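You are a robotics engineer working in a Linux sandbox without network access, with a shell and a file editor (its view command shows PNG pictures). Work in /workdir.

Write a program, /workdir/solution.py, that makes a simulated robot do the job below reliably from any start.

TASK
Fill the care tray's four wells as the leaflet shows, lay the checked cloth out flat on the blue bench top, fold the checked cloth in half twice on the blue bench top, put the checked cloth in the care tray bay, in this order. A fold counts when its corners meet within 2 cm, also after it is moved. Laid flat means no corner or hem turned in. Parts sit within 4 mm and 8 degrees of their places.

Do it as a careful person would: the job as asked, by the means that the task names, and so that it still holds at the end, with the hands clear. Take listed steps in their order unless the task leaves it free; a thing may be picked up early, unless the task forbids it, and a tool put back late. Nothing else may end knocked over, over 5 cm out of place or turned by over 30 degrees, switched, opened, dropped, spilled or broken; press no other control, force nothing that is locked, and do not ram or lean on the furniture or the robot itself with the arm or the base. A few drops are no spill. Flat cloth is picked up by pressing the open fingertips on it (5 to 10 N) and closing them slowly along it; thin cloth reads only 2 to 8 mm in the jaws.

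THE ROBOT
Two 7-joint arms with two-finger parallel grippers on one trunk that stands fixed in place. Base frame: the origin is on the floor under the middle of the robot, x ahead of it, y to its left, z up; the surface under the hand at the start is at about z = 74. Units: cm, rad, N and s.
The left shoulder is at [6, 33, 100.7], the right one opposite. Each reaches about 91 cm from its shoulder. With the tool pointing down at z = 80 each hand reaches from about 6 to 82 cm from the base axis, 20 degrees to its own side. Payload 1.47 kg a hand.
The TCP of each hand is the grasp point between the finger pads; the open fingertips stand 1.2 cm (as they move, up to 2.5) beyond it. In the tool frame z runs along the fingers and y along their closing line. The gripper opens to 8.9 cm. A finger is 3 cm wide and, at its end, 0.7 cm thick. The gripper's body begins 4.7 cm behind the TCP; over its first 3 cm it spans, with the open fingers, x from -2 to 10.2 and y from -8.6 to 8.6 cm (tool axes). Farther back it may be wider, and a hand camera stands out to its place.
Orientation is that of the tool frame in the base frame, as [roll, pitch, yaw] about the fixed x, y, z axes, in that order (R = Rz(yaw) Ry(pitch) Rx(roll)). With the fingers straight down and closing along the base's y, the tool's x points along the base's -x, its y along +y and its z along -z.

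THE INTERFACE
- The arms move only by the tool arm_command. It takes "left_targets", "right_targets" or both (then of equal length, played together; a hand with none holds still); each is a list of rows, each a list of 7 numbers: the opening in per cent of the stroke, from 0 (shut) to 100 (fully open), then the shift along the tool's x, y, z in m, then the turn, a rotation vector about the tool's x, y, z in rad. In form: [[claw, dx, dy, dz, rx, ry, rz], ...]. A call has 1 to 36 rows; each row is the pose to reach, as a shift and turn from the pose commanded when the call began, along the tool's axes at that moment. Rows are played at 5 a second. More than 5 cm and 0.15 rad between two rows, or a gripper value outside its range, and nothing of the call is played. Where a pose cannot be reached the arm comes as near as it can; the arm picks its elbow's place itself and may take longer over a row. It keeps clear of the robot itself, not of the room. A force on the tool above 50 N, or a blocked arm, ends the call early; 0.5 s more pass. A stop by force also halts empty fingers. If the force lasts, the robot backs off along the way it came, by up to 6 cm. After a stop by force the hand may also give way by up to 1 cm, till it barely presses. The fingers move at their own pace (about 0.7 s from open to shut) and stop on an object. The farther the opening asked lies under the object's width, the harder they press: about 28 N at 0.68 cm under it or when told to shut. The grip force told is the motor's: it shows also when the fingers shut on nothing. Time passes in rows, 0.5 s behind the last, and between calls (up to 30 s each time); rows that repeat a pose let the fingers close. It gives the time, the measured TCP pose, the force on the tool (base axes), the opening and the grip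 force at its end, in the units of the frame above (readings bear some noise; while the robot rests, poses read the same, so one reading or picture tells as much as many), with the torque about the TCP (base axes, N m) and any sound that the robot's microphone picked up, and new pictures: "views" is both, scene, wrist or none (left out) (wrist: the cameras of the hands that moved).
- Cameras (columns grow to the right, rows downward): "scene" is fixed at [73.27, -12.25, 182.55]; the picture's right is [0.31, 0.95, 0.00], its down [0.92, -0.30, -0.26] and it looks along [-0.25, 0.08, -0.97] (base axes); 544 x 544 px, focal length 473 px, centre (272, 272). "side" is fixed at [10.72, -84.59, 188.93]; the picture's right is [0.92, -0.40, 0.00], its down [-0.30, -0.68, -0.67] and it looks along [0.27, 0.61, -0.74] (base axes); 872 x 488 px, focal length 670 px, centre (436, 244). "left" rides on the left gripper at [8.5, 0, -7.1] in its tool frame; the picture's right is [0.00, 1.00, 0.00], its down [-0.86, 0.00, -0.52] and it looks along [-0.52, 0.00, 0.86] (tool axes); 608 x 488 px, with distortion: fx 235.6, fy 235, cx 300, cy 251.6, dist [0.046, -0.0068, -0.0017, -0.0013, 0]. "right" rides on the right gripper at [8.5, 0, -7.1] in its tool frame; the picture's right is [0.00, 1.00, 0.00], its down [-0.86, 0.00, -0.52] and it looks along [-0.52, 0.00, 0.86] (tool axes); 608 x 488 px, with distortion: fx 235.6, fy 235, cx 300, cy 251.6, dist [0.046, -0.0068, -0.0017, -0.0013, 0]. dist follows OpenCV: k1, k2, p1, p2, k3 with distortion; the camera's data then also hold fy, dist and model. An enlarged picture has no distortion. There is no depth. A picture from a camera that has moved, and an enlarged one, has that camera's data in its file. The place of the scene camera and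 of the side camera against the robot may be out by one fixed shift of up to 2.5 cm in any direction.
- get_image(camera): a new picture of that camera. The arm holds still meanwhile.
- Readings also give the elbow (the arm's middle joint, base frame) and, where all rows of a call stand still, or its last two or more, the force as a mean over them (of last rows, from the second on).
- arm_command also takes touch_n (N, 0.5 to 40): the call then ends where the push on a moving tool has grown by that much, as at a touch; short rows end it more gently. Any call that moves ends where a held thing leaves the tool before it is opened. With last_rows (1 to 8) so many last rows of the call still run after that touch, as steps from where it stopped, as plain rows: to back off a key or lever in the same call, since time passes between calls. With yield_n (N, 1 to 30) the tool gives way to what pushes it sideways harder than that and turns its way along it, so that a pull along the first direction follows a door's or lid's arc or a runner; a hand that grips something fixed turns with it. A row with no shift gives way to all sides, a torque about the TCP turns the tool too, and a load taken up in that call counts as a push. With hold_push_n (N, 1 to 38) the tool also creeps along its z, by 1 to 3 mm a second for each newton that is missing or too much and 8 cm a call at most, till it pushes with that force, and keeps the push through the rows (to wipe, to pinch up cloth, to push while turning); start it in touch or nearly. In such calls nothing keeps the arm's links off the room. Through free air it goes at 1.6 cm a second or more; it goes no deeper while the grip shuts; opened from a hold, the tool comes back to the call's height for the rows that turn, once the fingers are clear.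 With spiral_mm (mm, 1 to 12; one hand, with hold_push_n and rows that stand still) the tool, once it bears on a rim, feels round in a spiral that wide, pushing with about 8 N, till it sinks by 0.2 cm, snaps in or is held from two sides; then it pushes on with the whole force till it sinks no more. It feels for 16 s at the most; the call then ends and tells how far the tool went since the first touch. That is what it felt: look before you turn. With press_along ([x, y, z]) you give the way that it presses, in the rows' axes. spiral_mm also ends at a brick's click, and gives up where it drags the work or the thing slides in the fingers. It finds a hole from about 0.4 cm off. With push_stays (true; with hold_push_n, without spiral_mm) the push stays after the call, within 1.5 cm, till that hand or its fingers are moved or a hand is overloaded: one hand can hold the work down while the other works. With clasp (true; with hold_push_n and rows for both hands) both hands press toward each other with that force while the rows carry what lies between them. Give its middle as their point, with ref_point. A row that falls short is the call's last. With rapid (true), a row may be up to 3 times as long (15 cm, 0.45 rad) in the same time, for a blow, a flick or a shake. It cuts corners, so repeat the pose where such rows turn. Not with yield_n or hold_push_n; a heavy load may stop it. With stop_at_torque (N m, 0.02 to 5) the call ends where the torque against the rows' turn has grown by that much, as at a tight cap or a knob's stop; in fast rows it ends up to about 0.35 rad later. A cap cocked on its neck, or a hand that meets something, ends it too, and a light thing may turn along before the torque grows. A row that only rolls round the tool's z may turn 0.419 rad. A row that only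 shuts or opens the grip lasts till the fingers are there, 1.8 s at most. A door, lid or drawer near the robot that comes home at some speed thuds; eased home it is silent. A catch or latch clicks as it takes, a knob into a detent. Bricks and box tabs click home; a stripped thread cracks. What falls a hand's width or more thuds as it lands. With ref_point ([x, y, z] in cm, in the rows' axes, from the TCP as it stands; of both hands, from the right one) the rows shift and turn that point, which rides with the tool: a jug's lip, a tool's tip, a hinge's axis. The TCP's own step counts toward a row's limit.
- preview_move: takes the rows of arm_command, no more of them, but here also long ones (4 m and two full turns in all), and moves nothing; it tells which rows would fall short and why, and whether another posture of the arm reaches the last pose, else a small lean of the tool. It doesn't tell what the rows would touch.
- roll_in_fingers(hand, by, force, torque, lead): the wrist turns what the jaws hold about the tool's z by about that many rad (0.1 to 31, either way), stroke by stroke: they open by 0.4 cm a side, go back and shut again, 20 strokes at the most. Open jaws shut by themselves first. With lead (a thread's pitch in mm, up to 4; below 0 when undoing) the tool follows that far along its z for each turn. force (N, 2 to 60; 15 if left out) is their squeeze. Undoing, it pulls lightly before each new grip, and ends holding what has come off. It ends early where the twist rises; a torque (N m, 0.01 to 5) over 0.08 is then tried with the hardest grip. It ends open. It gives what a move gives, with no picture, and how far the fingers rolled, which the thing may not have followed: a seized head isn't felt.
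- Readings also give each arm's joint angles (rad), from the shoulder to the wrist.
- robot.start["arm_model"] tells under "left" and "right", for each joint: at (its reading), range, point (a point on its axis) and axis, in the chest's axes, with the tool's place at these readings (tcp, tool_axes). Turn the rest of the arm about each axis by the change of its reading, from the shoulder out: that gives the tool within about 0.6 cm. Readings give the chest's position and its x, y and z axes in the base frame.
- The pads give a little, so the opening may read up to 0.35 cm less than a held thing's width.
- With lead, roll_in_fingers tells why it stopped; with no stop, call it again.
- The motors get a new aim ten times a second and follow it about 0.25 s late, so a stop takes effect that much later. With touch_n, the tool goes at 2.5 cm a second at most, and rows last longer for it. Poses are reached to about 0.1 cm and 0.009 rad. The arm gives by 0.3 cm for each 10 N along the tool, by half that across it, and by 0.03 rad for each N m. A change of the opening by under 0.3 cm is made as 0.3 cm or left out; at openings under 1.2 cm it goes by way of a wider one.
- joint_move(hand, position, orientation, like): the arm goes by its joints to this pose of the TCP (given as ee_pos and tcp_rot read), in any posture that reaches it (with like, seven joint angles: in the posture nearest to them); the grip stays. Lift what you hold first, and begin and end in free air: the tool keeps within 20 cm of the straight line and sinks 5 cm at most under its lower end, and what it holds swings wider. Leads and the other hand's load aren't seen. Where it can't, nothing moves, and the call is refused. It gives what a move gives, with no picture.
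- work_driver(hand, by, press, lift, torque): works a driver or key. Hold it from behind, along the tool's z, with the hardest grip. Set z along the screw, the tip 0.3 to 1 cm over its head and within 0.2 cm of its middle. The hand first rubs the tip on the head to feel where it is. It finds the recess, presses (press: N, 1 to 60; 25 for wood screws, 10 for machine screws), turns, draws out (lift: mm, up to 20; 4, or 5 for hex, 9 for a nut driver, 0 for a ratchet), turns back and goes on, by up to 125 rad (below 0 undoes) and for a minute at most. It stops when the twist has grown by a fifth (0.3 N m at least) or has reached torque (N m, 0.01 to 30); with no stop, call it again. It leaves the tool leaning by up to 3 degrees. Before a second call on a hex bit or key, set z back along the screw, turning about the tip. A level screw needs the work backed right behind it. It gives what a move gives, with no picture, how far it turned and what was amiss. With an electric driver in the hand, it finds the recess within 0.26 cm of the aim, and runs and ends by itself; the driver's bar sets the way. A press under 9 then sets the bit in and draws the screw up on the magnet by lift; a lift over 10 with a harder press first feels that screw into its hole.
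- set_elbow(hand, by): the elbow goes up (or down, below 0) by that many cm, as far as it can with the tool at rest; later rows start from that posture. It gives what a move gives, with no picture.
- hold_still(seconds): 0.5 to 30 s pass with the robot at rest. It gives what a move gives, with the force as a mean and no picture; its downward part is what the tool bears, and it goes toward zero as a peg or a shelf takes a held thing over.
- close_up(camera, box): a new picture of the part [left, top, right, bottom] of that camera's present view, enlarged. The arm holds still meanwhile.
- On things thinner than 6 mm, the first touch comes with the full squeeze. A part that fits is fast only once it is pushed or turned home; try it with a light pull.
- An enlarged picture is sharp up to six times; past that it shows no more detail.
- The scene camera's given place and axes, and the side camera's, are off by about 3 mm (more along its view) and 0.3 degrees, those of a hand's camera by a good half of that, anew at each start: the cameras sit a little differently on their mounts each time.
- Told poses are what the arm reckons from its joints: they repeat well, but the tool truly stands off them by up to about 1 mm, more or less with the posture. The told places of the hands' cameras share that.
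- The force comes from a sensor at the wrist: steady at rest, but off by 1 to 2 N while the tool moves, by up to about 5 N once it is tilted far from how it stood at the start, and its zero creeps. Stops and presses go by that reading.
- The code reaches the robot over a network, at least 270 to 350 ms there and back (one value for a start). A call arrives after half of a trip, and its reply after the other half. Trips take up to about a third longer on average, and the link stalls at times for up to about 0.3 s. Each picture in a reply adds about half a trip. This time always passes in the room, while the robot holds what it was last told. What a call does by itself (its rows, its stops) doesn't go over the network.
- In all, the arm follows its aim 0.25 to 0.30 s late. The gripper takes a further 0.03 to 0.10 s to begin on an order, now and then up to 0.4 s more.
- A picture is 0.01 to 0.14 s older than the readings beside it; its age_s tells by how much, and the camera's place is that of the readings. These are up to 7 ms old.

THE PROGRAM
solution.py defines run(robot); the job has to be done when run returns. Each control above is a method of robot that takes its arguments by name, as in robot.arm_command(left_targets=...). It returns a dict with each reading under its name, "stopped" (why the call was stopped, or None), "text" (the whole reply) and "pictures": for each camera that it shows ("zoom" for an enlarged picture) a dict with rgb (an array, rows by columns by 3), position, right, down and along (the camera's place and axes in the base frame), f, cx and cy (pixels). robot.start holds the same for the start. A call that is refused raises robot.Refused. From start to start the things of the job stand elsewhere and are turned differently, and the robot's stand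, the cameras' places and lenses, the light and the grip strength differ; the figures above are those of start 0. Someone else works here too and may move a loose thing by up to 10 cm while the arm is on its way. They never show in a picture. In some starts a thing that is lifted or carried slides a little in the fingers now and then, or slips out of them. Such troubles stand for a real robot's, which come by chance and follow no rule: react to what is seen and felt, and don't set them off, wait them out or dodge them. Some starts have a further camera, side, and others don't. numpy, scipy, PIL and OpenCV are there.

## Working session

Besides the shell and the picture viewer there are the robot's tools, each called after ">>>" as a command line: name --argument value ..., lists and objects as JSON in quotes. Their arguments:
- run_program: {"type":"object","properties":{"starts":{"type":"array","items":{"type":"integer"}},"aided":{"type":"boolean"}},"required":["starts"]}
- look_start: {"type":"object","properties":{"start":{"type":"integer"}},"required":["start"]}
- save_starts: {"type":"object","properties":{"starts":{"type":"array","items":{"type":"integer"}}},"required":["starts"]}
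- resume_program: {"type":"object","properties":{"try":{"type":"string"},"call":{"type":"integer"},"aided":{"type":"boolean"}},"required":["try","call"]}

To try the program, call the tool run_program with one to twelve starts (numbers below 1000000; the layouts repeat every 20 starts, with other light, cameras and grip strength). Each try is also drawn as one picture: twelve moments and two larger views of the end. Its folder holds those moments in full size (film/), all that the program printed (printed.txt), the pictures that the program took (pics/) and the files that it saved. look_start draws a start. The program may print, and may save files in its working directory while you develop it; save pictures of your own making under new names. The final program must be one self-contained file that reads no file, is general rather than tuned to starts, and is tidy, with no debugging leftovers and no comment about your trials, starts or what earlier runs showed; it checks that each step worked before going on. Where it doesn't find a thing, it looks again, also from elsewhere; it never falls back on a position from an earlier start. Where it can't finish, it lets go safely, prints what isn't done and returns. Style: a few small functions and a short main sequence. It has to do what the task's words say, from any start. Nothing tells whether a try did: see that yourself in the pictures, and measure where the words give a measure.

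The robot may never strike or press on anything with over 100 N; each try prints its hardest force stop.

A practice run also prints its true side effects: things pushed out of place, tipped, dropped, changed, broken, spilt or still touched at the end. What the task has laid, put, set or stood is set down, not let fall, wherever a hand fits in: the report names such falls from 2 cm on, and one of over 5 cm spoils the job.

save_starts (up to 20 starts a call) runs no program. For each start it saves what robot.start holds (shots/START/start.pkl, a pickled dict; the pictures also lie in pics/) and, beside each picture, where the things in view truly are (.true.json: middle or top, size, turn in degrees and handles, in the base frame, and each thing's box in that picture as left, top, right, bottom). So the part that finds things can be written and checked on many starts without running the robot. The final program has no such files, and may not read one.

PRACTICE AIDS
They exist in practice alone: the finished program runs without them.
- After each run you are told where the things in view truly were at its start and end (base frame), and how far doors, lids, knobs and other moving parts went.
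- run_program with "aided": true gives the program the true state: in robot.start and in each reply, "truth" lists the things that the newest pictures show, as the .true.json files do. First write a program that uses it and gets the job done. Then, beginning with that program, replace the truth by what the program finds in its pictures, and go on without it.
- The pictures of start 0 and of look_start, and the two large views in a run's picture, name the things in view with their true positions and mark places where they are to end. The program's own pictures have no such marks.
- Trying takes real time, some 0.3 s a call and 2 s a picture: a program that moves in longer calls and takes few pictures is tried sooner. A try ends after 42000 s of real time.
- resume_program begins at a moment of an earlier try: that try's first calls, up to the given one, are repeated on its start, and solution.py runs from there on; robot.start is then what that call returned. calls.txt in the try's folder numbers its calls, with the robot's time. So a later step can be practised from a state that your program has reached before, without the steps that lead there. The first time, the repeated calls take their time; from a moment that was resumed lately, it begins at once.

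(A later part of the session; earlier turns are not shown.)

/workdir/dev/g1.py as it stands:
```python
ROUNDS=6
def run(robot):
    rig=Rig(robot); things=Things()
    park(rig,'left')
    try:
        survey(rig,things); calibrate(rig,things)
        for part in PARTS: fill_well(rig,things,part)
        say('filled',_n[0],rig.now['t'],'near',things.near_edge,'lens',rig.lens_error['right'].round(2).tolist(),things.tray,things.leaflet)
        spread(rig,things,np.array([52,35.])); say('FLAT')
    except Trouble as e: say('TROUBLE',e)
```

```bash
cd /workdir && wc -l src/*.py dev/g1.py dev/dbg.py && cat src/m0_head.py src/m1_motion.py src/m2_view.py
```

```text
   36 src/m0_head.py
  194 src/m1_motion.py
  105 src/m2_view.py
  211 src/m3_find.py
  241 src/m4_fill.py
  110 src/m5_cloth.py
  294 src/m6_spread.py
   10 dev/g1.py
   44 dev/dbg.py
 1245 total
"""Fill the care tray, spread the checked cloth, fold it twice and lay it in the tray's bay.

Lengths are in cm, angles in degrees, heights are counted from the bench top.
"""
from collections import namedtuple
from itertools import chain, combinations, product

import cv2
import numpy as np
from scipy import ndimage, optimize
from scipy.spatial.transform import Rotation

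DEBUG = True
BENCH_Z = 74.0
HANDS = ("left", "right")
SIDE = {"left": 1, "right": -1}
SHOULDER = {"left": np.array([6.0, 33.0, 100.7]), "right": np.array([6.0, -33.0, 100.7])}
FINGERTIP = 2.5      # how far the fingertips stand beyond the TCP
STROKE = 8.88        # the jaws' full opening
LENS = np.array([8.5, 0, -7.0])      # a hand's camera in the tool frame, and its axes
LENS_AXES = np.array([[0, 1, 0], [-0.856, 0, -0.517], [-0.517, 0, 0.856]])

TRAY = np.array([14.6, 11.55])       # half its length and width
RIM, WELL_FLOOR, BAY_FLOOR = 2.8, 1.4, 0.6
BAY_HALF = 10.75
BAY = np.array([-3.05, 0])           # in the tray's frame, like the wells

# The parts in the leaflet's order. Body is the height of the widest stretch, hold that of the fingertips
# in a grasp; rounds are the circles (height, radius) that show from above, the uppermost first.
Part = namedtuple("Part", "name radius height body hold rounds well")
PARTS = (Part("flax oil bottle", 1.8, 9.9, 6.2, 3.6, ((9.8, 1.05), (6.0, 1.8)), (10.9, 8.25)),
         Part("wax tin", 2.5, 3.4, 3.4, 1.5, ((3.3, 2.47), (3.4, 1.9)), (10.9, 2.7)),
         Part("scouring salt jar", 1.95, 7.0, 7.0, 3.0, ((6.9, 1.9),), (10.9, -2.95)),
         Part("pot brush", 2.2, 7.1, 3.5, 1.6, ((6.5, 1.63), (3.5, 2.2)), (10.9, -8.15)))
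BOTTLE, TIN, JAR, BRUSH = PARTS
PLAY = 0.1                           # between a part and the wall of its well


class Trouble(Exception):
    """A step cannot be finished."""


# ---------------------------------------------------------------- geometry

def heading(angle):
    return np.array([np.cos(np.radians(angle)), np.sin(np.radians(angle))])


def angle_of(v):
    return float(np.degrees(np.arctan2(v[1], v[0])))


def wrap(angle, period=360):
    return (angle + period / 2) % period - period / 2


def length(v):
    return float(np.linalg.norm(v))


def unit(v):
    return np.asarray(v, float) / max(length(v), 1e-9)


def turned(points, angle):
    """Points in the plane, turned about the origin."""
    return np.asarray(points, float) @ np.array([heading(angle), heading(angle + 90)])


def bearing(hand, xy):
    """The direction in which a place lies from a hand's shoulder."""
    return angle_of(np.asarray(xy[:2]) - SHOULDER[hand][:2])


def spot(xy, height, yaw, grip, lean=(0, 0)):
    """A hand's pose: where its fingertips are, which way its camera side faces,
    its opening in per cent, and by how much its fingers lean toward x and y."""
    return np.array([xy[0], xy[1], height, yaw, grip, lean[0], lean[1]], float)


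def tool_pose(s):
    """The TCP's position and axes at a spot."""
    upright = Rotation.from_euler("xyz", [180, 0, s[3]], degrees=True)
    axes = (Rotation.from_rotvec([s[6], -s[5], 0], degrees=True) * upright).as_matrix()
    return np.array([s[0], s[1], BENCH_Z + s[2]]) - FINGERTIP * axes[:, 2], axes


def reach_left(hand, s, shifts=np.zeros((1, 2))):
    """How much of the arm's reach is to spare at a spot, for each of some shifts of it."""
    position, axes = tool_pose(s)
    arm = position + np.c_[shifts, np.zeros(len(shifts))] - 24.7 * axes[:, 2] - SHOULDER[hand]
    sideways = arm - np.outer(arm @ axes[:, 2], axes[:, 2])
    return 62.5 - np.linalg.norm(arm - 7.6 * sideways / np.linalg.norm(sideways, axis=1, keepdims=True), axis=1)


def reaching(hand, s):
    """The spot with its fingers leaning outward as far as the arm's reach needs."""
    s = s.copy()
    for _ in range(50):
        if reach_left(hand, s)[0] > 0:
            break
        s[5:] += heading(bearing(hand, s))
    return s


def posture(model, chest, position, axes):
    """Joint angles that reach a pose with the elbow up."""
    points = np.array(model["point"]) + chest
    joints = np.array(model["axis"])
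    aim = np.radians(angle_of(position - points[0]))
    turn = wrap(np.arctan2(axes[1, 0], axes[0, 0]) - aim, 2 * np.pi)
    low, high = np.array(model["range"]).T + [[0.05], [-0.05]]

    def miss(q):
        tcp = np.array(model["tcp"]) + chest
        tool = np.array(model["tool_axes"]).T
        for i in reversed(range(7)):
            step = Rotation.from_rotvec(joints[i] * (q[i] - model["at"][i])).as_matrix()
            tcp, tool = points[i] + step @ (tcp - points[i]), step @ tool
        return np.r_[(tcp - position) / 30, Rotation.from_matrix(tool @ axes.T).as_rotvec(), 0.02 * q[2]]

    guess = np.array([aim, 0, 0, 1.6, 0, 1.5, -turn]) * [joints[0, 2], 1, 1, 1, 1, 1, joints[0, 2]]
    return optimize.least_squares(miss, np.clip(guess, low, high), bounds=(low, high)).x


# ---------------------------------------------------------------- moving

class Rig:
    """The robot with its newest readings."""

    def __init__(self, robot):
        self.robot = robot
        self.now = robot.start
        self.lens_error = {h: np.zeros(3) for h in HANDS}
        self.grip = {h: round(100 * min(1, self.opening(h) / STROKE)) * (self.opening(h) > 1.2) for h in HANDS}

    def call(self, control, **arguments):
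        reply = getattr(self.robot, control)(**arguments)
        if "left_ee_pos" in reply:
            self.now = reply
        return reply

    def opening(self, hand):
        return self.now[hand + "_opening"]

    def force(self, hand):
        return np.array(self.now[hand + "_force"])

    def pose(self, hand):
        axes = Rotation.from_euler("xyz", self.now[hand + "_tcp_rot"]).as_matrix()
        return np.array(self.now[hand + "_ee_pos"], float), axes

    def at(self, hand):
        """The hand's present spot; its yaw tells how far the wrist is wound up."""
        position, axes = self.pose(hand)
        tip = position + FINGERTIP * axes[:, 2]
        lean = unit(axes[:2, 2]) * np.degrees(np.arccos(np.clip(-axes[2, 2], -1, 1)))
        yaw = angle_of(Rotation.from_rotvec([-lean[1], lean[0], 0], degrees=True).apply(axes[:, 0]))
        wound = bearing(hand, tip) + SIDE[hand] * np.degrees(self.now[hand + "_joint angles"][6])
        return spot(tip, tip[2] - BENCH_Z, wound + wrap(yaw - wound), self.grip[hand], lean)

    def shifted(self, hand, by=(0, 0), up=0, grip=None):
        s = self.at(hand)
        s[:3] += [by[0], by[1], up]
        s[4] = s[4] if grip is None else grip
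        return s

    def rows(self, paths):
        """Paths of spots as the robot takes them: as shifts and turns from where each hand is."""
        rows = {}
        for hand, path in paths.items():
            origin, frame = self.pose(hand)
            rows[hand + "_targets"] = [
                [float(grip), *(frame.T @ (position - origin) / 100).tolist(),
                 *Rotation.from_matrix(frame.T @ axes).as_rotvec().tolist()]
                for grip, position, axes in ((s[4], *tool_pose(s)) for s in path)]
        return rows

    def play(self, paths, **options):
        """Plays one spot a row. True if every hand got to its last one."""
        for first in range(0, len(next(iter(paths.values()))), 36):
            piece = {hand: path[first:first + 36] for hand, path in paths.items()}
            self.grip.update({hand: path[-1][4] for hand, path in piece.items()})
            if self.call("arm_command", **self.rows(piece), **options)["stopped"]:
                return False
            if "hold_push_n" not in options and any(
                    length(self.pose(hand)[0] - tool_pose(path[-1])[0]) > 0.8 for hand, path in piece.items()):
                return False
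        return True

    def paths(self, ways, step, turn):
        """Fills in between each hand's spots, keeping the hands in step with each other."""
        last = {hand: self.at(hand) for hand in ways}
        paths = {hand: [] for hand in ways}
        for targets in zip(*ways.values()):
            goal = {hand: reaching(hand, s) for hand, s in zip(ways, targets)}
            count = 1
            for hand, s in goal.items():
                s[3] = bearing(hand, s) + wrap(s[3] - bearing(hand, s))
                change = s - last[hand]
                count = max(count, length(change[:3]) / step, (abs(change[3]) + length(change[5:])) / turn)
            shares = np.linspace(0, 1, int(np.ceil(count)) + 1)[1:]
            for hand, s in goal.items():
                paths[hand] += [last[hand] + share * (s - last[hand]) for share in shares]
            last = goal
        return paths

    def move(self, ways, step=4.0, rest=0, **options):
        """Takes each hand through its list of spots."""
        return self.play({hand: path + path[-1:] * rest for hand, path in self.paths(ways, step, 7.5).items()}, **options)

    def can_move(self, ways):
        try:
            reply = self.call("preview_move", **self.rows(self.paths(ways, 40, 60)))
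        except self.robot.Refused as e:
            if DEBUG: print('   preview refused', str(e)[:150])
            return False
        if DEBUG: print('   preview', reply['text'][:260].replace('\n', ' '))
        return not any("short" in name for name in reply)

    def swing(self, hand, s):
        """Takes a hand to a spot by its joints, which also brings the elbow back up."""
        position, axes = tool_pose(reaching(hand, s))
        like = posture(self.robot.start["arm_model"][hand], np.array(self.now["chest position"]), position, axes)
        try:
            self.call("joint_move", hand=hand, position=position.tolist(), like=like.tolist(),
                      orientation=Rotation.from_matrix(axes).as_euler("xyz").tolist())
        except self.robot.Refused:
            return False
        return self.grip[hand] == s[4] or self.move({hand: [s]})


# ---------------------------------------------------------------- looking

def tints(rgb):
    red, green, blue = np.moveaxis(np.log(rgb + 6), -1, 0)
    return np.stack([red - blue, green - (red + blue) / 2, (red + green + blue) / 3], axis=-1)


def ramp(values, low, high):
    """Rises from 0 at low to 1 at high."""
    return np.clip((values - low) / (high - low), 0, 1)


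class View:
    """An enlarged picture together with its camera."""

    def __init__(self, picture, shift=(0, 0, 0)):
        self.rgb = picture["rgb"].astype(np.float32)
        self.eye = np.array(picture["position"]) - [0, 0, BENCH_Z] + shift
        self.axes = np.array([picture[name] for name in ("right", "down", "along")])
        self.focus, self.middle = picture["f"], np.array([picture["cx"], picture["cy"]])
        seen = tints(self.rgb[::4, ::4]).reshape(-1, 3)
        blue = seen[(seen[:, 0] < -0.03) & (np.abs(seen[:, 1]) < 0.09) & (seen[:, 2] > 3.3)]
        self.bench = np.median(blue if len(blue) else seen, axis=0)

    def colours(self, xy, height):
        """The colours seen at a grid of places; black where the picture ends."""
        points = np.concatenate([xy, np.broadcast_to(height, xy.shape[:2])[..., None]], axis=2)
        local = (points - self.eye) @ self.axes.T
        pixels = self.middle + self.focus * local[..., :2] / np.maximum(local[..., 2:], 1e-3) - 0.5
        return cv2.remap(self.rgb, pixels.astype(np.float32), None, cv2.INTER_LINEAR)

    def tints(self, xy, height):
        """Warmth, greenness and lightness at a grid of places, each against the bench's."""
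        return np.moveaxis(tints(self.colours(xy, height)) - self.bench, 2, 0)


def grid(centre, reach, cell):
    """A square grid of places round a centre: rows run along x, columns along y."""
    line = cell * np.arange(-round(reach / cell), round(reach / cell) + 1)
    return np.stack(np.meshgrid(line, line, indexing="ij"), axis=2) + centre


def cell_of(places):
    return places[1, 0, 0] - places[0, 0, 0]


def snapshot(rig, hand, centre, reach, height=0):
    """An enlarged picture of a round patch, from where the hand is."""
    position, axes = rig.pose(hand)
    rim = np.array([[*(centre + reach * heading(a)), BENCH_Z + height] for a in range(0, 360, 15)])
    local = ((rim - position) @ axes - LENS) @ LENS_AXES.T
    lens = rig.robot.start["pictures"][hand]
    pixels = [lens["cx"], lens["cy"]] + lens["f"] * local[:, :2] / np.maximum(local[:, 2:], 1)
    size = np.array(lens["rgb"].shape[1::-1])
    box = np.r_[np.clip(pixels.min(0), 0, size - 40), np.clip(pixels.max(0), 40, size)]
    picture = rig.call("close_up", camera=hand, box=box.astype(int).tolist())["pictures"]["zoom"]
    return View(picture, axes @ rig.lens_error[hand])


def vantage(xy, height, yaw, grip, tilt=0):
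    """The spot that puts a hand's camera straight over a place; a tilt turns it to face down."""
    s = spot(xy, height, yaw, grip, tilt * heading(yaw))
    position, axes = tool_pose(s)
    s[:2] += xy - (position + axes @ LENS)[:2]
    return s


def circle(radius, centre=(0, 0)):
    """An outline as rows of a point and the normal there."""
    return np.array([[*(centre + radius * heading(a)), *heading(a)] for a in np.arange(0, 360, 1.0)])


def oblong(half, centre=(0, 0)):
    return np.array([[*(centre + half * (n + along * n[::-1])), *n] for n in np.array([[1, 0], [0, 1], [-1, 0], [0, -1]])
                     for along in np.linspace(-1, 1, 250)])


def edge_match(view, outline, height, places, turn=0):
    """For each place of a grid, the share of an outline, laid round it, that runs along edges in the picture."""
    outline = turned(outline.reshape(-1, 2), turn).reshape(-1, 4)
    cell = cell_of(places)
    margin = int(np.abs(outline[:, :2]).max() / cell) + 4
    wider = grid(places.mean((0, 1)), (len(places) // 2 + margin) * cell, cell)
    tones = np.log(cv2.GaussianBlur(view.colours(wider, height), (0, 0), 1) + 6)
    tones += 1.5 * (tones - tones.mean(2, keepdims=True))
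    gx, gy = np.gradient(tones, axis=(0, 1))
    tensor = np.stack([gx * gx, gx * gy, gy * gy]).mean(3)
    tensor /= tensor[0] + tensor[2] + 0.04 ** 2
    nx, ny = outline[:, 2:].T
    rows, columns = np.round(outline[:, :2].T / cell).astype(int) + margin
    score = 0
    for layer, weights in zip(tensor, (nx * nx - ny * ny, 4 * nx * ny, ny * ny - nx * nx)):
        kernel = np.zeros((2 * margin + 1,) * 2, np.float32)
        np.add.at(kernel, (rows, columns), weights / len(outline))
        score = score + cv2.matchTemplate(layer, kernel, cv2.TM_CCORR)
    return score


def peak(score, places):
    """The best place, as the middle of the top of the score's highest hill, and its score."""
    best = np.unravel_index(np.argmax(score), score.shape)
    hills = ndimage.label(score >= score[best] - 0.1 * abs(score[best]))[0]
    return places[hills == hills[best]].mean(0), float(score[best])
```

```bash
cd /workdir && cat src/m3_find.py src/m4_fill.py
```

```text
# ---------------------------------------------------------------- finding the tray and the parts

# Where a part is: its middle, the height of what it rests on, and where its top points if it has fallen over.
Lie = namedtuple("Lie", "xy base fallen")
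LOOKOUTS = np.array([(52., -25), (60, -8), (60, -42), (42, -35), (45, 5)])


class Tray(namedtuple("Tray", "centre turn")):
    def place(self, point):
        return self.centre + turned(point, self.turn)

    def distance(self, xy, centre=(0, 0), half=TRAY):
        """How far places lie outside the tray, or outside a given oblong of it."""
        return (np.abs(turned(xy - self.place(centre), -self.turn)) - half).max(-1)


def find_tray(view, near, reach):
    """The tray by its outline and wells, or None."""
    outline = np.vstack([oblong(TRAY)] + [circle(part.radius + PLAY, part.well) for part in PARTS])
    places = grid(near, reach, 0.2)
    centre, score, turn = max(((*peak(edge_match(view, outline, RIM, places, turn), places), turn)
                               for turn in range(-40, 41, 2)), key=lambda found: found[1])
    return Tray(centre, turn) if score > 0.5 else None


def find_leaflet(view, tray):
    """The x of the leaflet's foot and the y of its left end, or None."""
    places = grid(tray.centre + [TRAY[0] + 37, 0], 35, 0.5)
    warm, _, light = view.tints(places, 0)
    paper = ndimage.binary_closing((warm - 0.1 * light > 0.1) & (light > -2), np.ones((3, 7)))
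    paper = ndimage.binary_opening(paper, np.ones((4, 40)))
    rows = np.flatnonzero(paper[:, len(places) // 2])
    if not len(rows):
        return None
    return places[rows[0], 0, 0] - 0.5, places[0, np.flatnonzero(paper[rows[0]:rows[0] + 4].any(0))[-1], 1]


def disc_mean(values, radius, cell, hole=0.0):
    """The mean of a map over a disc or ring round each of its places."""
    distance = np.linalg.norm(grid(0, radius, cell), axis=2)
    kernel = ((distance <= radius) & (distance >= hole)).astype(np.float32)
    return cv2.filter2D(values.astype(np.float32), -1, kernel / kernel.sum())


def largest(mask):
    labels, count = ndimage.label(mask)
    return labels == 1 + np.argmax(np.bincount(labels.ravel())[1:]) if count else mask


def bare_bench(view, places):
    warm, green, light = view.tints(places, 0)
    return (warm < 0.17) & (np.abs(green) < 0.08) & (light > -1.8)


def bench_top(view, places):
    """Which places lie within the part of the bench that the picture shows."""
    bare = largest(ndimage.binary_opening(bare_bench(view, places), np.ones((7, 7))))
    hull = np.zeros(bare.shape, np.uint8)
    if bare.any():
        cv2.fillConvexPoly(hull, cv2.convexHull(cv2.findNonZero(bare.astype(np.uint8))), 1)
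    return hull > 0


def top_colour(part, warm, green, light):
    """How well tints fit a part's cap, lid or knob."""
    if part is BOTTLE:
        return ramp(warm, 0.85, 0.6) * ramp(warm, -0.1, 0.1) * ramp(light, 0.5, 0.2)
    if part is TIN:
        return ramp(green, -0.1, -0.25)
    if part is JAR:
        return ramp(warm - 0.28 * light, -0.1, -0.4)
    return ramp(warm, 0.2, 0.45) * ramp(warm, 1.5, 1.2) * ramp(green, -0.15, -0.05)


def body_colour(part, warm, green, _):
    if part is BOTTLE:
        return ramp(warm, 0.7, 1.2) * ramp(green, -0.25, -0.15)
    return ramp(warm, 0.2, 0.45) if part is BRUSH else ramp(warm, 0, 0.15)


def rounds_match(view, rounds, base, places):
    return np.mean([edge_match(view, circle(radius), base + height, places) for height, radius in rounds], axis=0)


def likeness(view, part, places, base, fallen):
    """How much the picture looks as if the part stood, or lay that way, at each place."""
    def share(colour, along, size):
        """The share of that colour round the point so far up the part."""
        if fallen is None:
            seen = view.tints(places, base + along)
        else:
            seen = view.tints(places + (along - part.height / 2) * heading(fallen), base + part.radius + 0.5)
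        return disc_mean(colour(part, *seen), size, cell_of(places))

    if fallen is None:
        colours = share(top_colour, *part.rounds[0])
        if part in (BOTTLE, BRUSH):
            colours *= ramp(share(body_colour, 0.6 * part.height, part.radius), 0, 0.25 if part is BOTTLE else 0.9)
        edge = rounds_match(view, part.rounds, base, places)
    else:
        colours = share(top_colour, part.height - 0.7, 0.6)
        for along in (0.8, 0.65 * part.height):
            colours *= ramp(share(body_colour, along, 0.8), 0, 0.7)
        body = oblong(np.array([part.body / 2, part.radius]), ((part.body - part.height) / 2, 0))
        edge = edge_match(view, body[250:], base + part.radius, places, fallen)
    if part is TIN:
        colours = ramp(colours, 0.3, 0.7)
    return colours * ramp(ndimage.maximum_filter(edge, 2), -0.1, 0.65)


class Things:
    """What is known of the bench, the tray, the leaflet and the parts."""

    def __init__(self):
        self.tray = self.leaflet = None
        self.parts, self.handled, self.placed = {}, set(), set()
        self.near_edge, self.left_edge = np.inf, -np.inf

    def note_bench(self, view, centre):
        """Widens the known part of the bench by what a picture shows of it."""
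        places = grid(centre, 44, 0.4)
        bare = largest(ndimage.binary_opening(bare_bench(view, places), np.ones((4, 4))))
        if bare.any():
            x, y = np.where(bare, places[..., 0], np.inf).min(0), np.where(bare, places[..., 1], -np.inf).max(1)
            self.near_edge = min(self.near_edge, np.percentile(x[np.isfinite(x)], 25))
            self.left_edge = max(self.left_edge, np.percentile(y[np.isfinite(y)], 75))

    def others(self, part):
        return {other: lie for other, lie in self.parts.items() if other is not part}

    def footings(self, view, part, places):
        """For the bench, the bay and the block of wells: its height, and how well a part could rest on each place."""
        free = np.ones(places.shape[:2])
        for other, lie in self.others(part).items():
            free *= np.linalg.norm(places - lie.xy, axis=2) > other.radius + part.radius - 1
        bench = ramp(disc_mean(bare_bench(view, places), part.radius + 3, cell_of(places), part.radius + 0.5), 0.1, 0.4)
        bench *= self.tray.distance(places) > part.radius - 1
        bench *= (places[..., 0] < self.leaflet[0] - 1) | (places[..., 1] > self.leaflet[1] + 2)
        if np.ptp(places[..., 0]) > 30:
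            bench *= ndimage.binary_erosion(bench_top(view, places), iterations=5)
        bay = self.tray.distance(places, BAY, BAY_HALF) < 0.5 - part.radius
        block = (self.tray.distance(places) < 0) & (self.tray.distance(places, BAY, BAY_HALF) > 0)
        on_wood = free * (0.65 if part is BRUSH else 0.85)
        return (0, free * bench), (BAY_FLOOR, on_wood * bay), (RIM, on_wood * block)

    def find_part(self, view, part, near, reach, standing=False, to_beat=0.5):
        """Notes where a part is and returns how well it shows there, or 0.

        A part that has been in the hand may have fallen anywhere."""
        places = grid(near, reach, 0.2)
        footings = self.footings(view, part, places)
        guesses = [(*footing, None) for footing in footings[:3 if part in self.handled else 1]]
        if part in self.handled and not standing:
            guesses += [(*footing, fallen) for footing in footings[:2] for fallen in range(0, 360, 15 if reach > 15 else 6)]
        best = 0
        for base, footing, fallen in guesses:
            if footing.max() > max(best, to_beat):
                xy, score = peak(footing * likeness(view, part, places, base, fallen), places)
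                if score > max(best, to_beat):
                    best, self.parts[part] = score, Lie(xy, base, fallen)
        if DEBUG: print('   find', part.name, best and (np.round(self.parts[part].xy, 1), *self.parts[part][1:]), round(best, 2))
        return best

    def room(self, points, part=None):
        """How far each set of points stays from everything but the given part."""
        xy, height = points[..., :2], points[..., 2]
        foot, end = self.leaflet
        tray = np.maximum(self.tray.distance(xy), -self.tray.distance(xy, BAY, BAY_HALF))
        gaps = [np.maximum(tray, height - RIM),
                np.max([foot + 0.36 * height - xy[..., 0], xy[..., 1] - end, height - 27], axis=0)]
        for other, lie in self.others(part).items():
            radius = other.radius if lie.fallen is None else other.height / 2
            gaps.append(np.maximum(np.linalg.norm(xy - lie.xy, axis=-1) - radius, height - lie.base - other.height))
        return np.min(gaps, axis=(0, -1))

    def free_bench(self, xy):
        """How far places lie within the free part of the bench."""
        foot, end = self.leaflet
        return np.min([xy[..., 0] - self.near_edge, self.left_edge - xy[..., 1], self.tray.distance(xy),
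                       xy[..., 1] - self.tray.centre[1], np.maximum(foot - xy[..., 0], xy[..., 1] - end)], axis=0)


def rise(rig, hand, height):
    if rig.at(hand)[2] < height - 1:
        rig.move({hand: [rig.shifted(hand, up=height - rig.at(hand)[2])]})


def survey(rig, things, first=0):
    """Finds the tray, the leaflet and the loose parts, from as many places as it takes."""
    rise(rig, "right", 20)
    things.tray = things.leaflet = None
    things.parts, views = {}, []
    sure = {part: 0.5 for part in (TIN, JAR, BOTTLE, BRUSH) if part not in things.placed}
    for lookout in np.roll(LOOKOUTS, -first, axis=0):
        rig.swing("right", vantage(lookout, 34, 0, 100, 31))
        views.append((snapshot(rig, "right", lookout, 44), lookout))
        things.note_bench(*views[-1])
        things.tray = things.tray or find_tray(*views[-1], 30)
        things.leaflet = things.leaflet or things.tray and find_leaflet(views[-1][0], things.tray)
        if things.leaflet:
            things.parts.update({part: Lie(things.tray.place(part.well), WELL_FLOOR, None) for part in things.placed})
            for (view, centre), part in product(views, sure):
                if sure[part] < 0.8:
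                    sure[part] = max(sure[part], things.find_part(view, part, centre, 44, to_beat=sure[part]))
            views = []
            if all(score >= 0.8 for score in sure.values()):
                break
    if not things.leaflet:
        raise Trouble("the tray and its leaflet are not to be seen")


# ---------------------------------------------------------------- filling the wells

HOVER = 10.0         # the fingertips' height over what the camera measures


def jaws(width):
    return float(np.clip(100 * width / STROKE, 0, 100))


def hand_points(s):
    """Points on the outside of the fingers, the gripper's body and the wrist at a spot."""
    half = s[4] * STROKE / 200
    fingers = [(x, side * (half + out), z) for x in (-1.5, 0, 1.5) for side in (-1, 1)
               for out, z in ((0.7, 2.3), (1.2, 0), (2.2, -2.3))]
    body = [(x, y * (half + 4.2), -4.7) for x in (-2, 2, 6, 10.5) for y in np.linspace(-1, 1, 7)]
    wrist = [(*(5 * heading(angle)), z) for angle in range(0, 360, 45) for z in (-11, -17, -23)]
    position, axes = tool_pose(s)
    return position - [0, 0, BENCH_Z] + np.array(fingers + body + wrist) @ axes.T


def plan_grasp(things, part):
    """The grasp with the most room round the hand and the part square in the jaws.

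    A fallen part is taken with the fingers leaning toward its foot, so that it can be stood up."""
    xy, base, fallen = things.parts[part]
    outward = bearing("right", xy)
    if fallen is None:
        choices = [spot(xy, base + part.hold, outward + turn, jaws(2 * part.radius + 1.6))
                   for turn in range(-160, 161, 10)]
    else:
        xy = xy + (0.7 * part.body - part.height / 2) * heading(fallen)
        yaws = outward + np.clip(wrap(np.array([fallen, fallen + 180]) - outward), -165, 165)
        choices = [spot(xy, base + 1, yaw, jaws(2 * part.radius + 2), -lean * heading(fallen))
                   for yaw, lean in ((yaws[0], 28), (yaws[0], 16), (yaws[0], 0), (yaws[1], 0))]

    def merit(s):
        liking = -0.002 * abs(s[3] + 90) if fallen is None else -0.03 * s[5:] @ heading(fallen)
        return min(things.room(hand_points(s), part), 2) - 0.15 * abs(s[5:] @ heading(s[3] + 90)) + liking

    return max((reaching("right", s) for s in choices), key=merit)


def hover(rig, s, height):
    """Takes the right hand high over the parts to a spot at that height."""
    goal = s.copy()
    goal[2] = height
    rise(rig, "right", RIM + HOVER)
    if not rig.move({"right": [goal]}, step=4.5, rest=1):
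        rise(rig, "right", 20)
        rig.swing("right", spot(SHOULDER["right"][:2] + 40 * heading(bearing("right", s)), 22, s[3], s[4]))
        rig.move({"right": [goal]}, rest=1)


def measure(view, rounds, base, near, reach):
    """The exact middle of something round, or None."""
    places = grid(near, reach, 0.03)
    centre, score = peak(rounds_match(view, rounds, base, places), places)
    if DEBUG: print('   measure', np.round(centre, 2), round(score, 2))
    return centre if score > 0.4 else None


def sight_well(rig, things, part, yaw=-90):
    """The middle of a part's well, seen from straight over it."""
    for _ in range(3):
        well = things.tray.place(part.well)
        hover(rig, spot(well, 0, things.tray.turn + yaw, 80), RIM + HOVER)
        seen = measure(snapshot(rig, "right", well, 6, RIM), [(RIM, part.radius + PLAY)], 0, well, 1.2)
        if seen is not None:
            return seen
        survey(rig, things)
    raise Trouble(f"the well of the {part.name} is not to be seen")


def calibrate(rig, things):
    """Finds the right camera's offset on its mount by seeing one well from opposite sides."""
    first, second = (sight_well(rig, things, TIN, yaw) for yaw in (90, -90))
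    error = rig.pose("right")[1].T @ np.r_[(first - second) / 2, 0]
    if DEBUG: print('  lens', error.round(2))
    if length(error) < 0.8:
        rig.lens_error["right"] += error


def aim(rig, things, part):
    """Brings the open hand over a part and returns the grasp, or None if the part is not there.

    Whether a part stands or has fallen is judged with the camera straight over it."""
    standing = part not in things.handled
    for _ in range(5):
        before, grasp = things.parts[part], plan_grasp(things, part)
        top = before.base + part.height
        hover(rig, grasp if standing else vantage(before.xy, 0, bearing("right", before.xy), 80), top + HOVER)
        view = snapshot(rig, "right", before.xy, 10, top / 2)
        if not things.find_part(view, part, before.xy, 6, standing):
            return None
        xy, base, fallen = things.parts[part]
        if length(xy - before.xy) > 1.2:
            continue
        if fallen is not None:
            grasp = plan_grasp(things, part)
            hover(rig, grasp, top + HOVER)
            return grasp
        xy = measure(view, part.rounds, base, xy, 0.8) if standing else None
        if xy is not None:
            grasp[:3] = *xy, base + part.hold
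            return grasp
        standing = True
    return None


def holds(rig, part):
    return abs(rig.opening("right") - 2 * part.radius + 0.15) < 0.4


def grip_part(rig, part, closed):
    width = 2 * part.radius + (-0.7 if closed else 1.2)
    rig.move({"right": [rig.shifted("right", grip=jaws(width))]}, rest=2 * closed)
    return holds(rig, part)


def pick(rig, things, part):
    """Grips a part. Returns the grasp, or None with the hand open."""
    grasp = aim(rig, things, part) if part in things.parts else None
    if grasp is None:
        return None
    things.handled.add(part)
    over = grasp + [0, 0, part.height - part.hold + 1, 0, 0, 0, 0]
    if (rig.move({"right": [over]}, step=3) and rig.move({"right": [grasp]}, step=0.5, rest=1, touch_n=5)
            and grip_part(rig, part, True)):
        if DEBUG: info(rig, ['right'], 'grip')
        return grasp
    grip_part(rig, part, False)
    return None


def carry(rig, things, part, end):
    """Takes the held part to a spot, by the lowest way that keeps it and the hand clear."""
    start = rig.at("right")
    foot = np.c_[part.radius * circle(1)[::30, :2], np.zeros(12)]
    ahead, across = heading(things.tray.turn), heading(things.tray.turn + 90)
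    along = (start[:2] - end[:2]) @ across
    detours = [((0, 0), (0, 0)), (-8 * across, -8 * across)]
    detours += [(out * ahead + share * along * across, out * ahead) for share in (0, 1) for out in (8, -9)]
    for lift, detour in ((lift, detour) for lift in (RIM + 1.2, 9.5, 12.5) for detour in detours):
        way = np.array([start, end, end, end])
        way[1:3, :2] += detour
        way[:, 2] = lift + part.hold
        samples = np.vstack([np.linspace(a, b, 20) for a, b in zip(way, way[1:])])
        if all(things.room(np.vstack([hand_points(s), foot + [s[0], s[1], lift]]), part) > 0.7 for s in samples):
            break
    else:
        way[1:3, :2] = end[:2]
    if DEBUG: print('  way', np.round(way[:, :4]).tolist())
    return rig.move({"right": [*way, end]}, step=2, rest=2) and holds(rig, part)


def set_down(rig, part, depth):
    """Lowers the held part till it bears, and lets go."""
    rig.move({"right": [rig.shifted("right", up=-depth)]}, step=0.4, touch_n=3)
    grip_part(rig, part, False)


def insert(rig, part, end):
    """Lowers the held part into its well, feeling for the hole if it meets the rim."""
    def sunk():
        return RIM + part.hold - rig.at("right")[2] > 0.8

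    seat = end.copy()
    seat[2] = max(part.hold + WELL_FLOOR - 0.3, RIM - 0.2)
    rig.move({"right": [seat]}, step=0.4, touch_n=3)
    if DEBUG: info(rig, ['right'], 'down')
    if not sunk() and holds(rig, part):
        rig.play({"right": [rig.at("right")] * 5}, hold_push_n=8, spiral_mm=4)
        if DEBUG: info(rig, ['right'], 'spiral'); say('SPIRAL', part.name)
    return sunk()


def seated(rig, part, well):
    """Whether the part shows in its well, at the height it has there."""
    top = WELL_FLOOR + part.height
    hover(rig, rig.at("right"), top + HOVER)
    xy = measure(snapshot(rig, "right", well, 6, top), part.rounds, WELL_FLOOR, well, 0.5)
    return xy is not None and length(xy - well) < 0.3


def place(rig, things, part, grasp, well):
    """Takes the held part to its well. True if it is seen to stand in there; else it goes back where it was."""
    yaw = things.tray.turn - 90
    end = spot(well, RIM + part.hold + 0.6, yaw, rig.grip["right"], (grasp[5:] @ heading(grasp[3])) * heading(yaw))
    if carry(rig, things, part, end) and (not DEBUG or not err(rig, part, well)) and insert(rig, part, end):
        grip_part(rig, part, False)
        left_at = rig.at("right")
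        if seated(rig, part, well):
            return True
        rig.move({"right": [left_at]}, step=0.5, touch_n=5)
        grip_part(rig, part, True)
    back = spot(grasp[:2], grasp[2] + 1.5, grasp[3], rig.grip["right"], grasp[5:])
    if holds(rig, part) and carry(rig, things, part, back):
        set_down(rig, part, 2)
    else:
        grip_part(rig, part, False)
    return False


def stand_up(rig, things, part, grasp):
    """Stands the held, fallen part on free bench; if the grasp does not allow it, lays it there to be taken anew."""
    fallen, grip = things.parts[part].fallen, rig.grip["right"]
    lean = -grasp[5:] @ heading(fallen)
    places = [things.tray.place((x, y)) for x in (6, 11) for y in (22, 26, 31)]
    if lean > 12:
        ends = [spot(xy, 0.7 * part.body + 1.5, 0, grip, (90 - lean, 0)) for xy in places]
    else:
        ends = [spot(xy, 2.5, grasp[3] - fallen + 90, grip, turned(grasp[5:], 90 - fallen)) for xy in places]
    end = max(ends, key=lambda s: min(things.room(np.vstack([hand_points(s), [*s[:2], 0]]), part), 5))
    lifted, over = rig.at("right"), end.copy()
    lifted[2] = over[2] = 14
    turning = np.r_[over[:5], turned(lifted[5:], over[3] - lifted[3])]
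    if rig.move({"right": [lifted, turning, over, end]}, step=2.5, rest=1) and holds(rig, part):
        set_down(rig, part, 3)
        rig.move({"right": [rig.shifted("right", -7 * rig.pose("right")[1][:2, 2], 4)]}, step=2)
    elif holds(rig, part):
        set_down(rig, part, rig.at("right")[2])
    rise(rig, "right", 20)


def fill_well(rig, things, part):
    for attempt in range(10):
        well = sight_well(rig, things, part)
        grasp = pick(rig, things, part)
        if grasp is not None and things.parts[part].fallen is not None:
            if DEBUG: say('STANDUP', part.name, np.round(grasp, 1))
            stand_up(rig, things, part, grasp)
        elif grasp is not None and place(rig, things, part, grasp, well):
            if DEBUG: err(rig, part, well)
            things.placed.add(part)
            things.parts[part] = Lie(well, WELL_FLOOR, None)
            return
        if DEBUG: say('RETRY', part.name, rig.now['t']); err(rig, part, np.zeros(2))
        survey(rig, things, attempt)
    raise Trouble(f"the {part.name} is not in its well")
```

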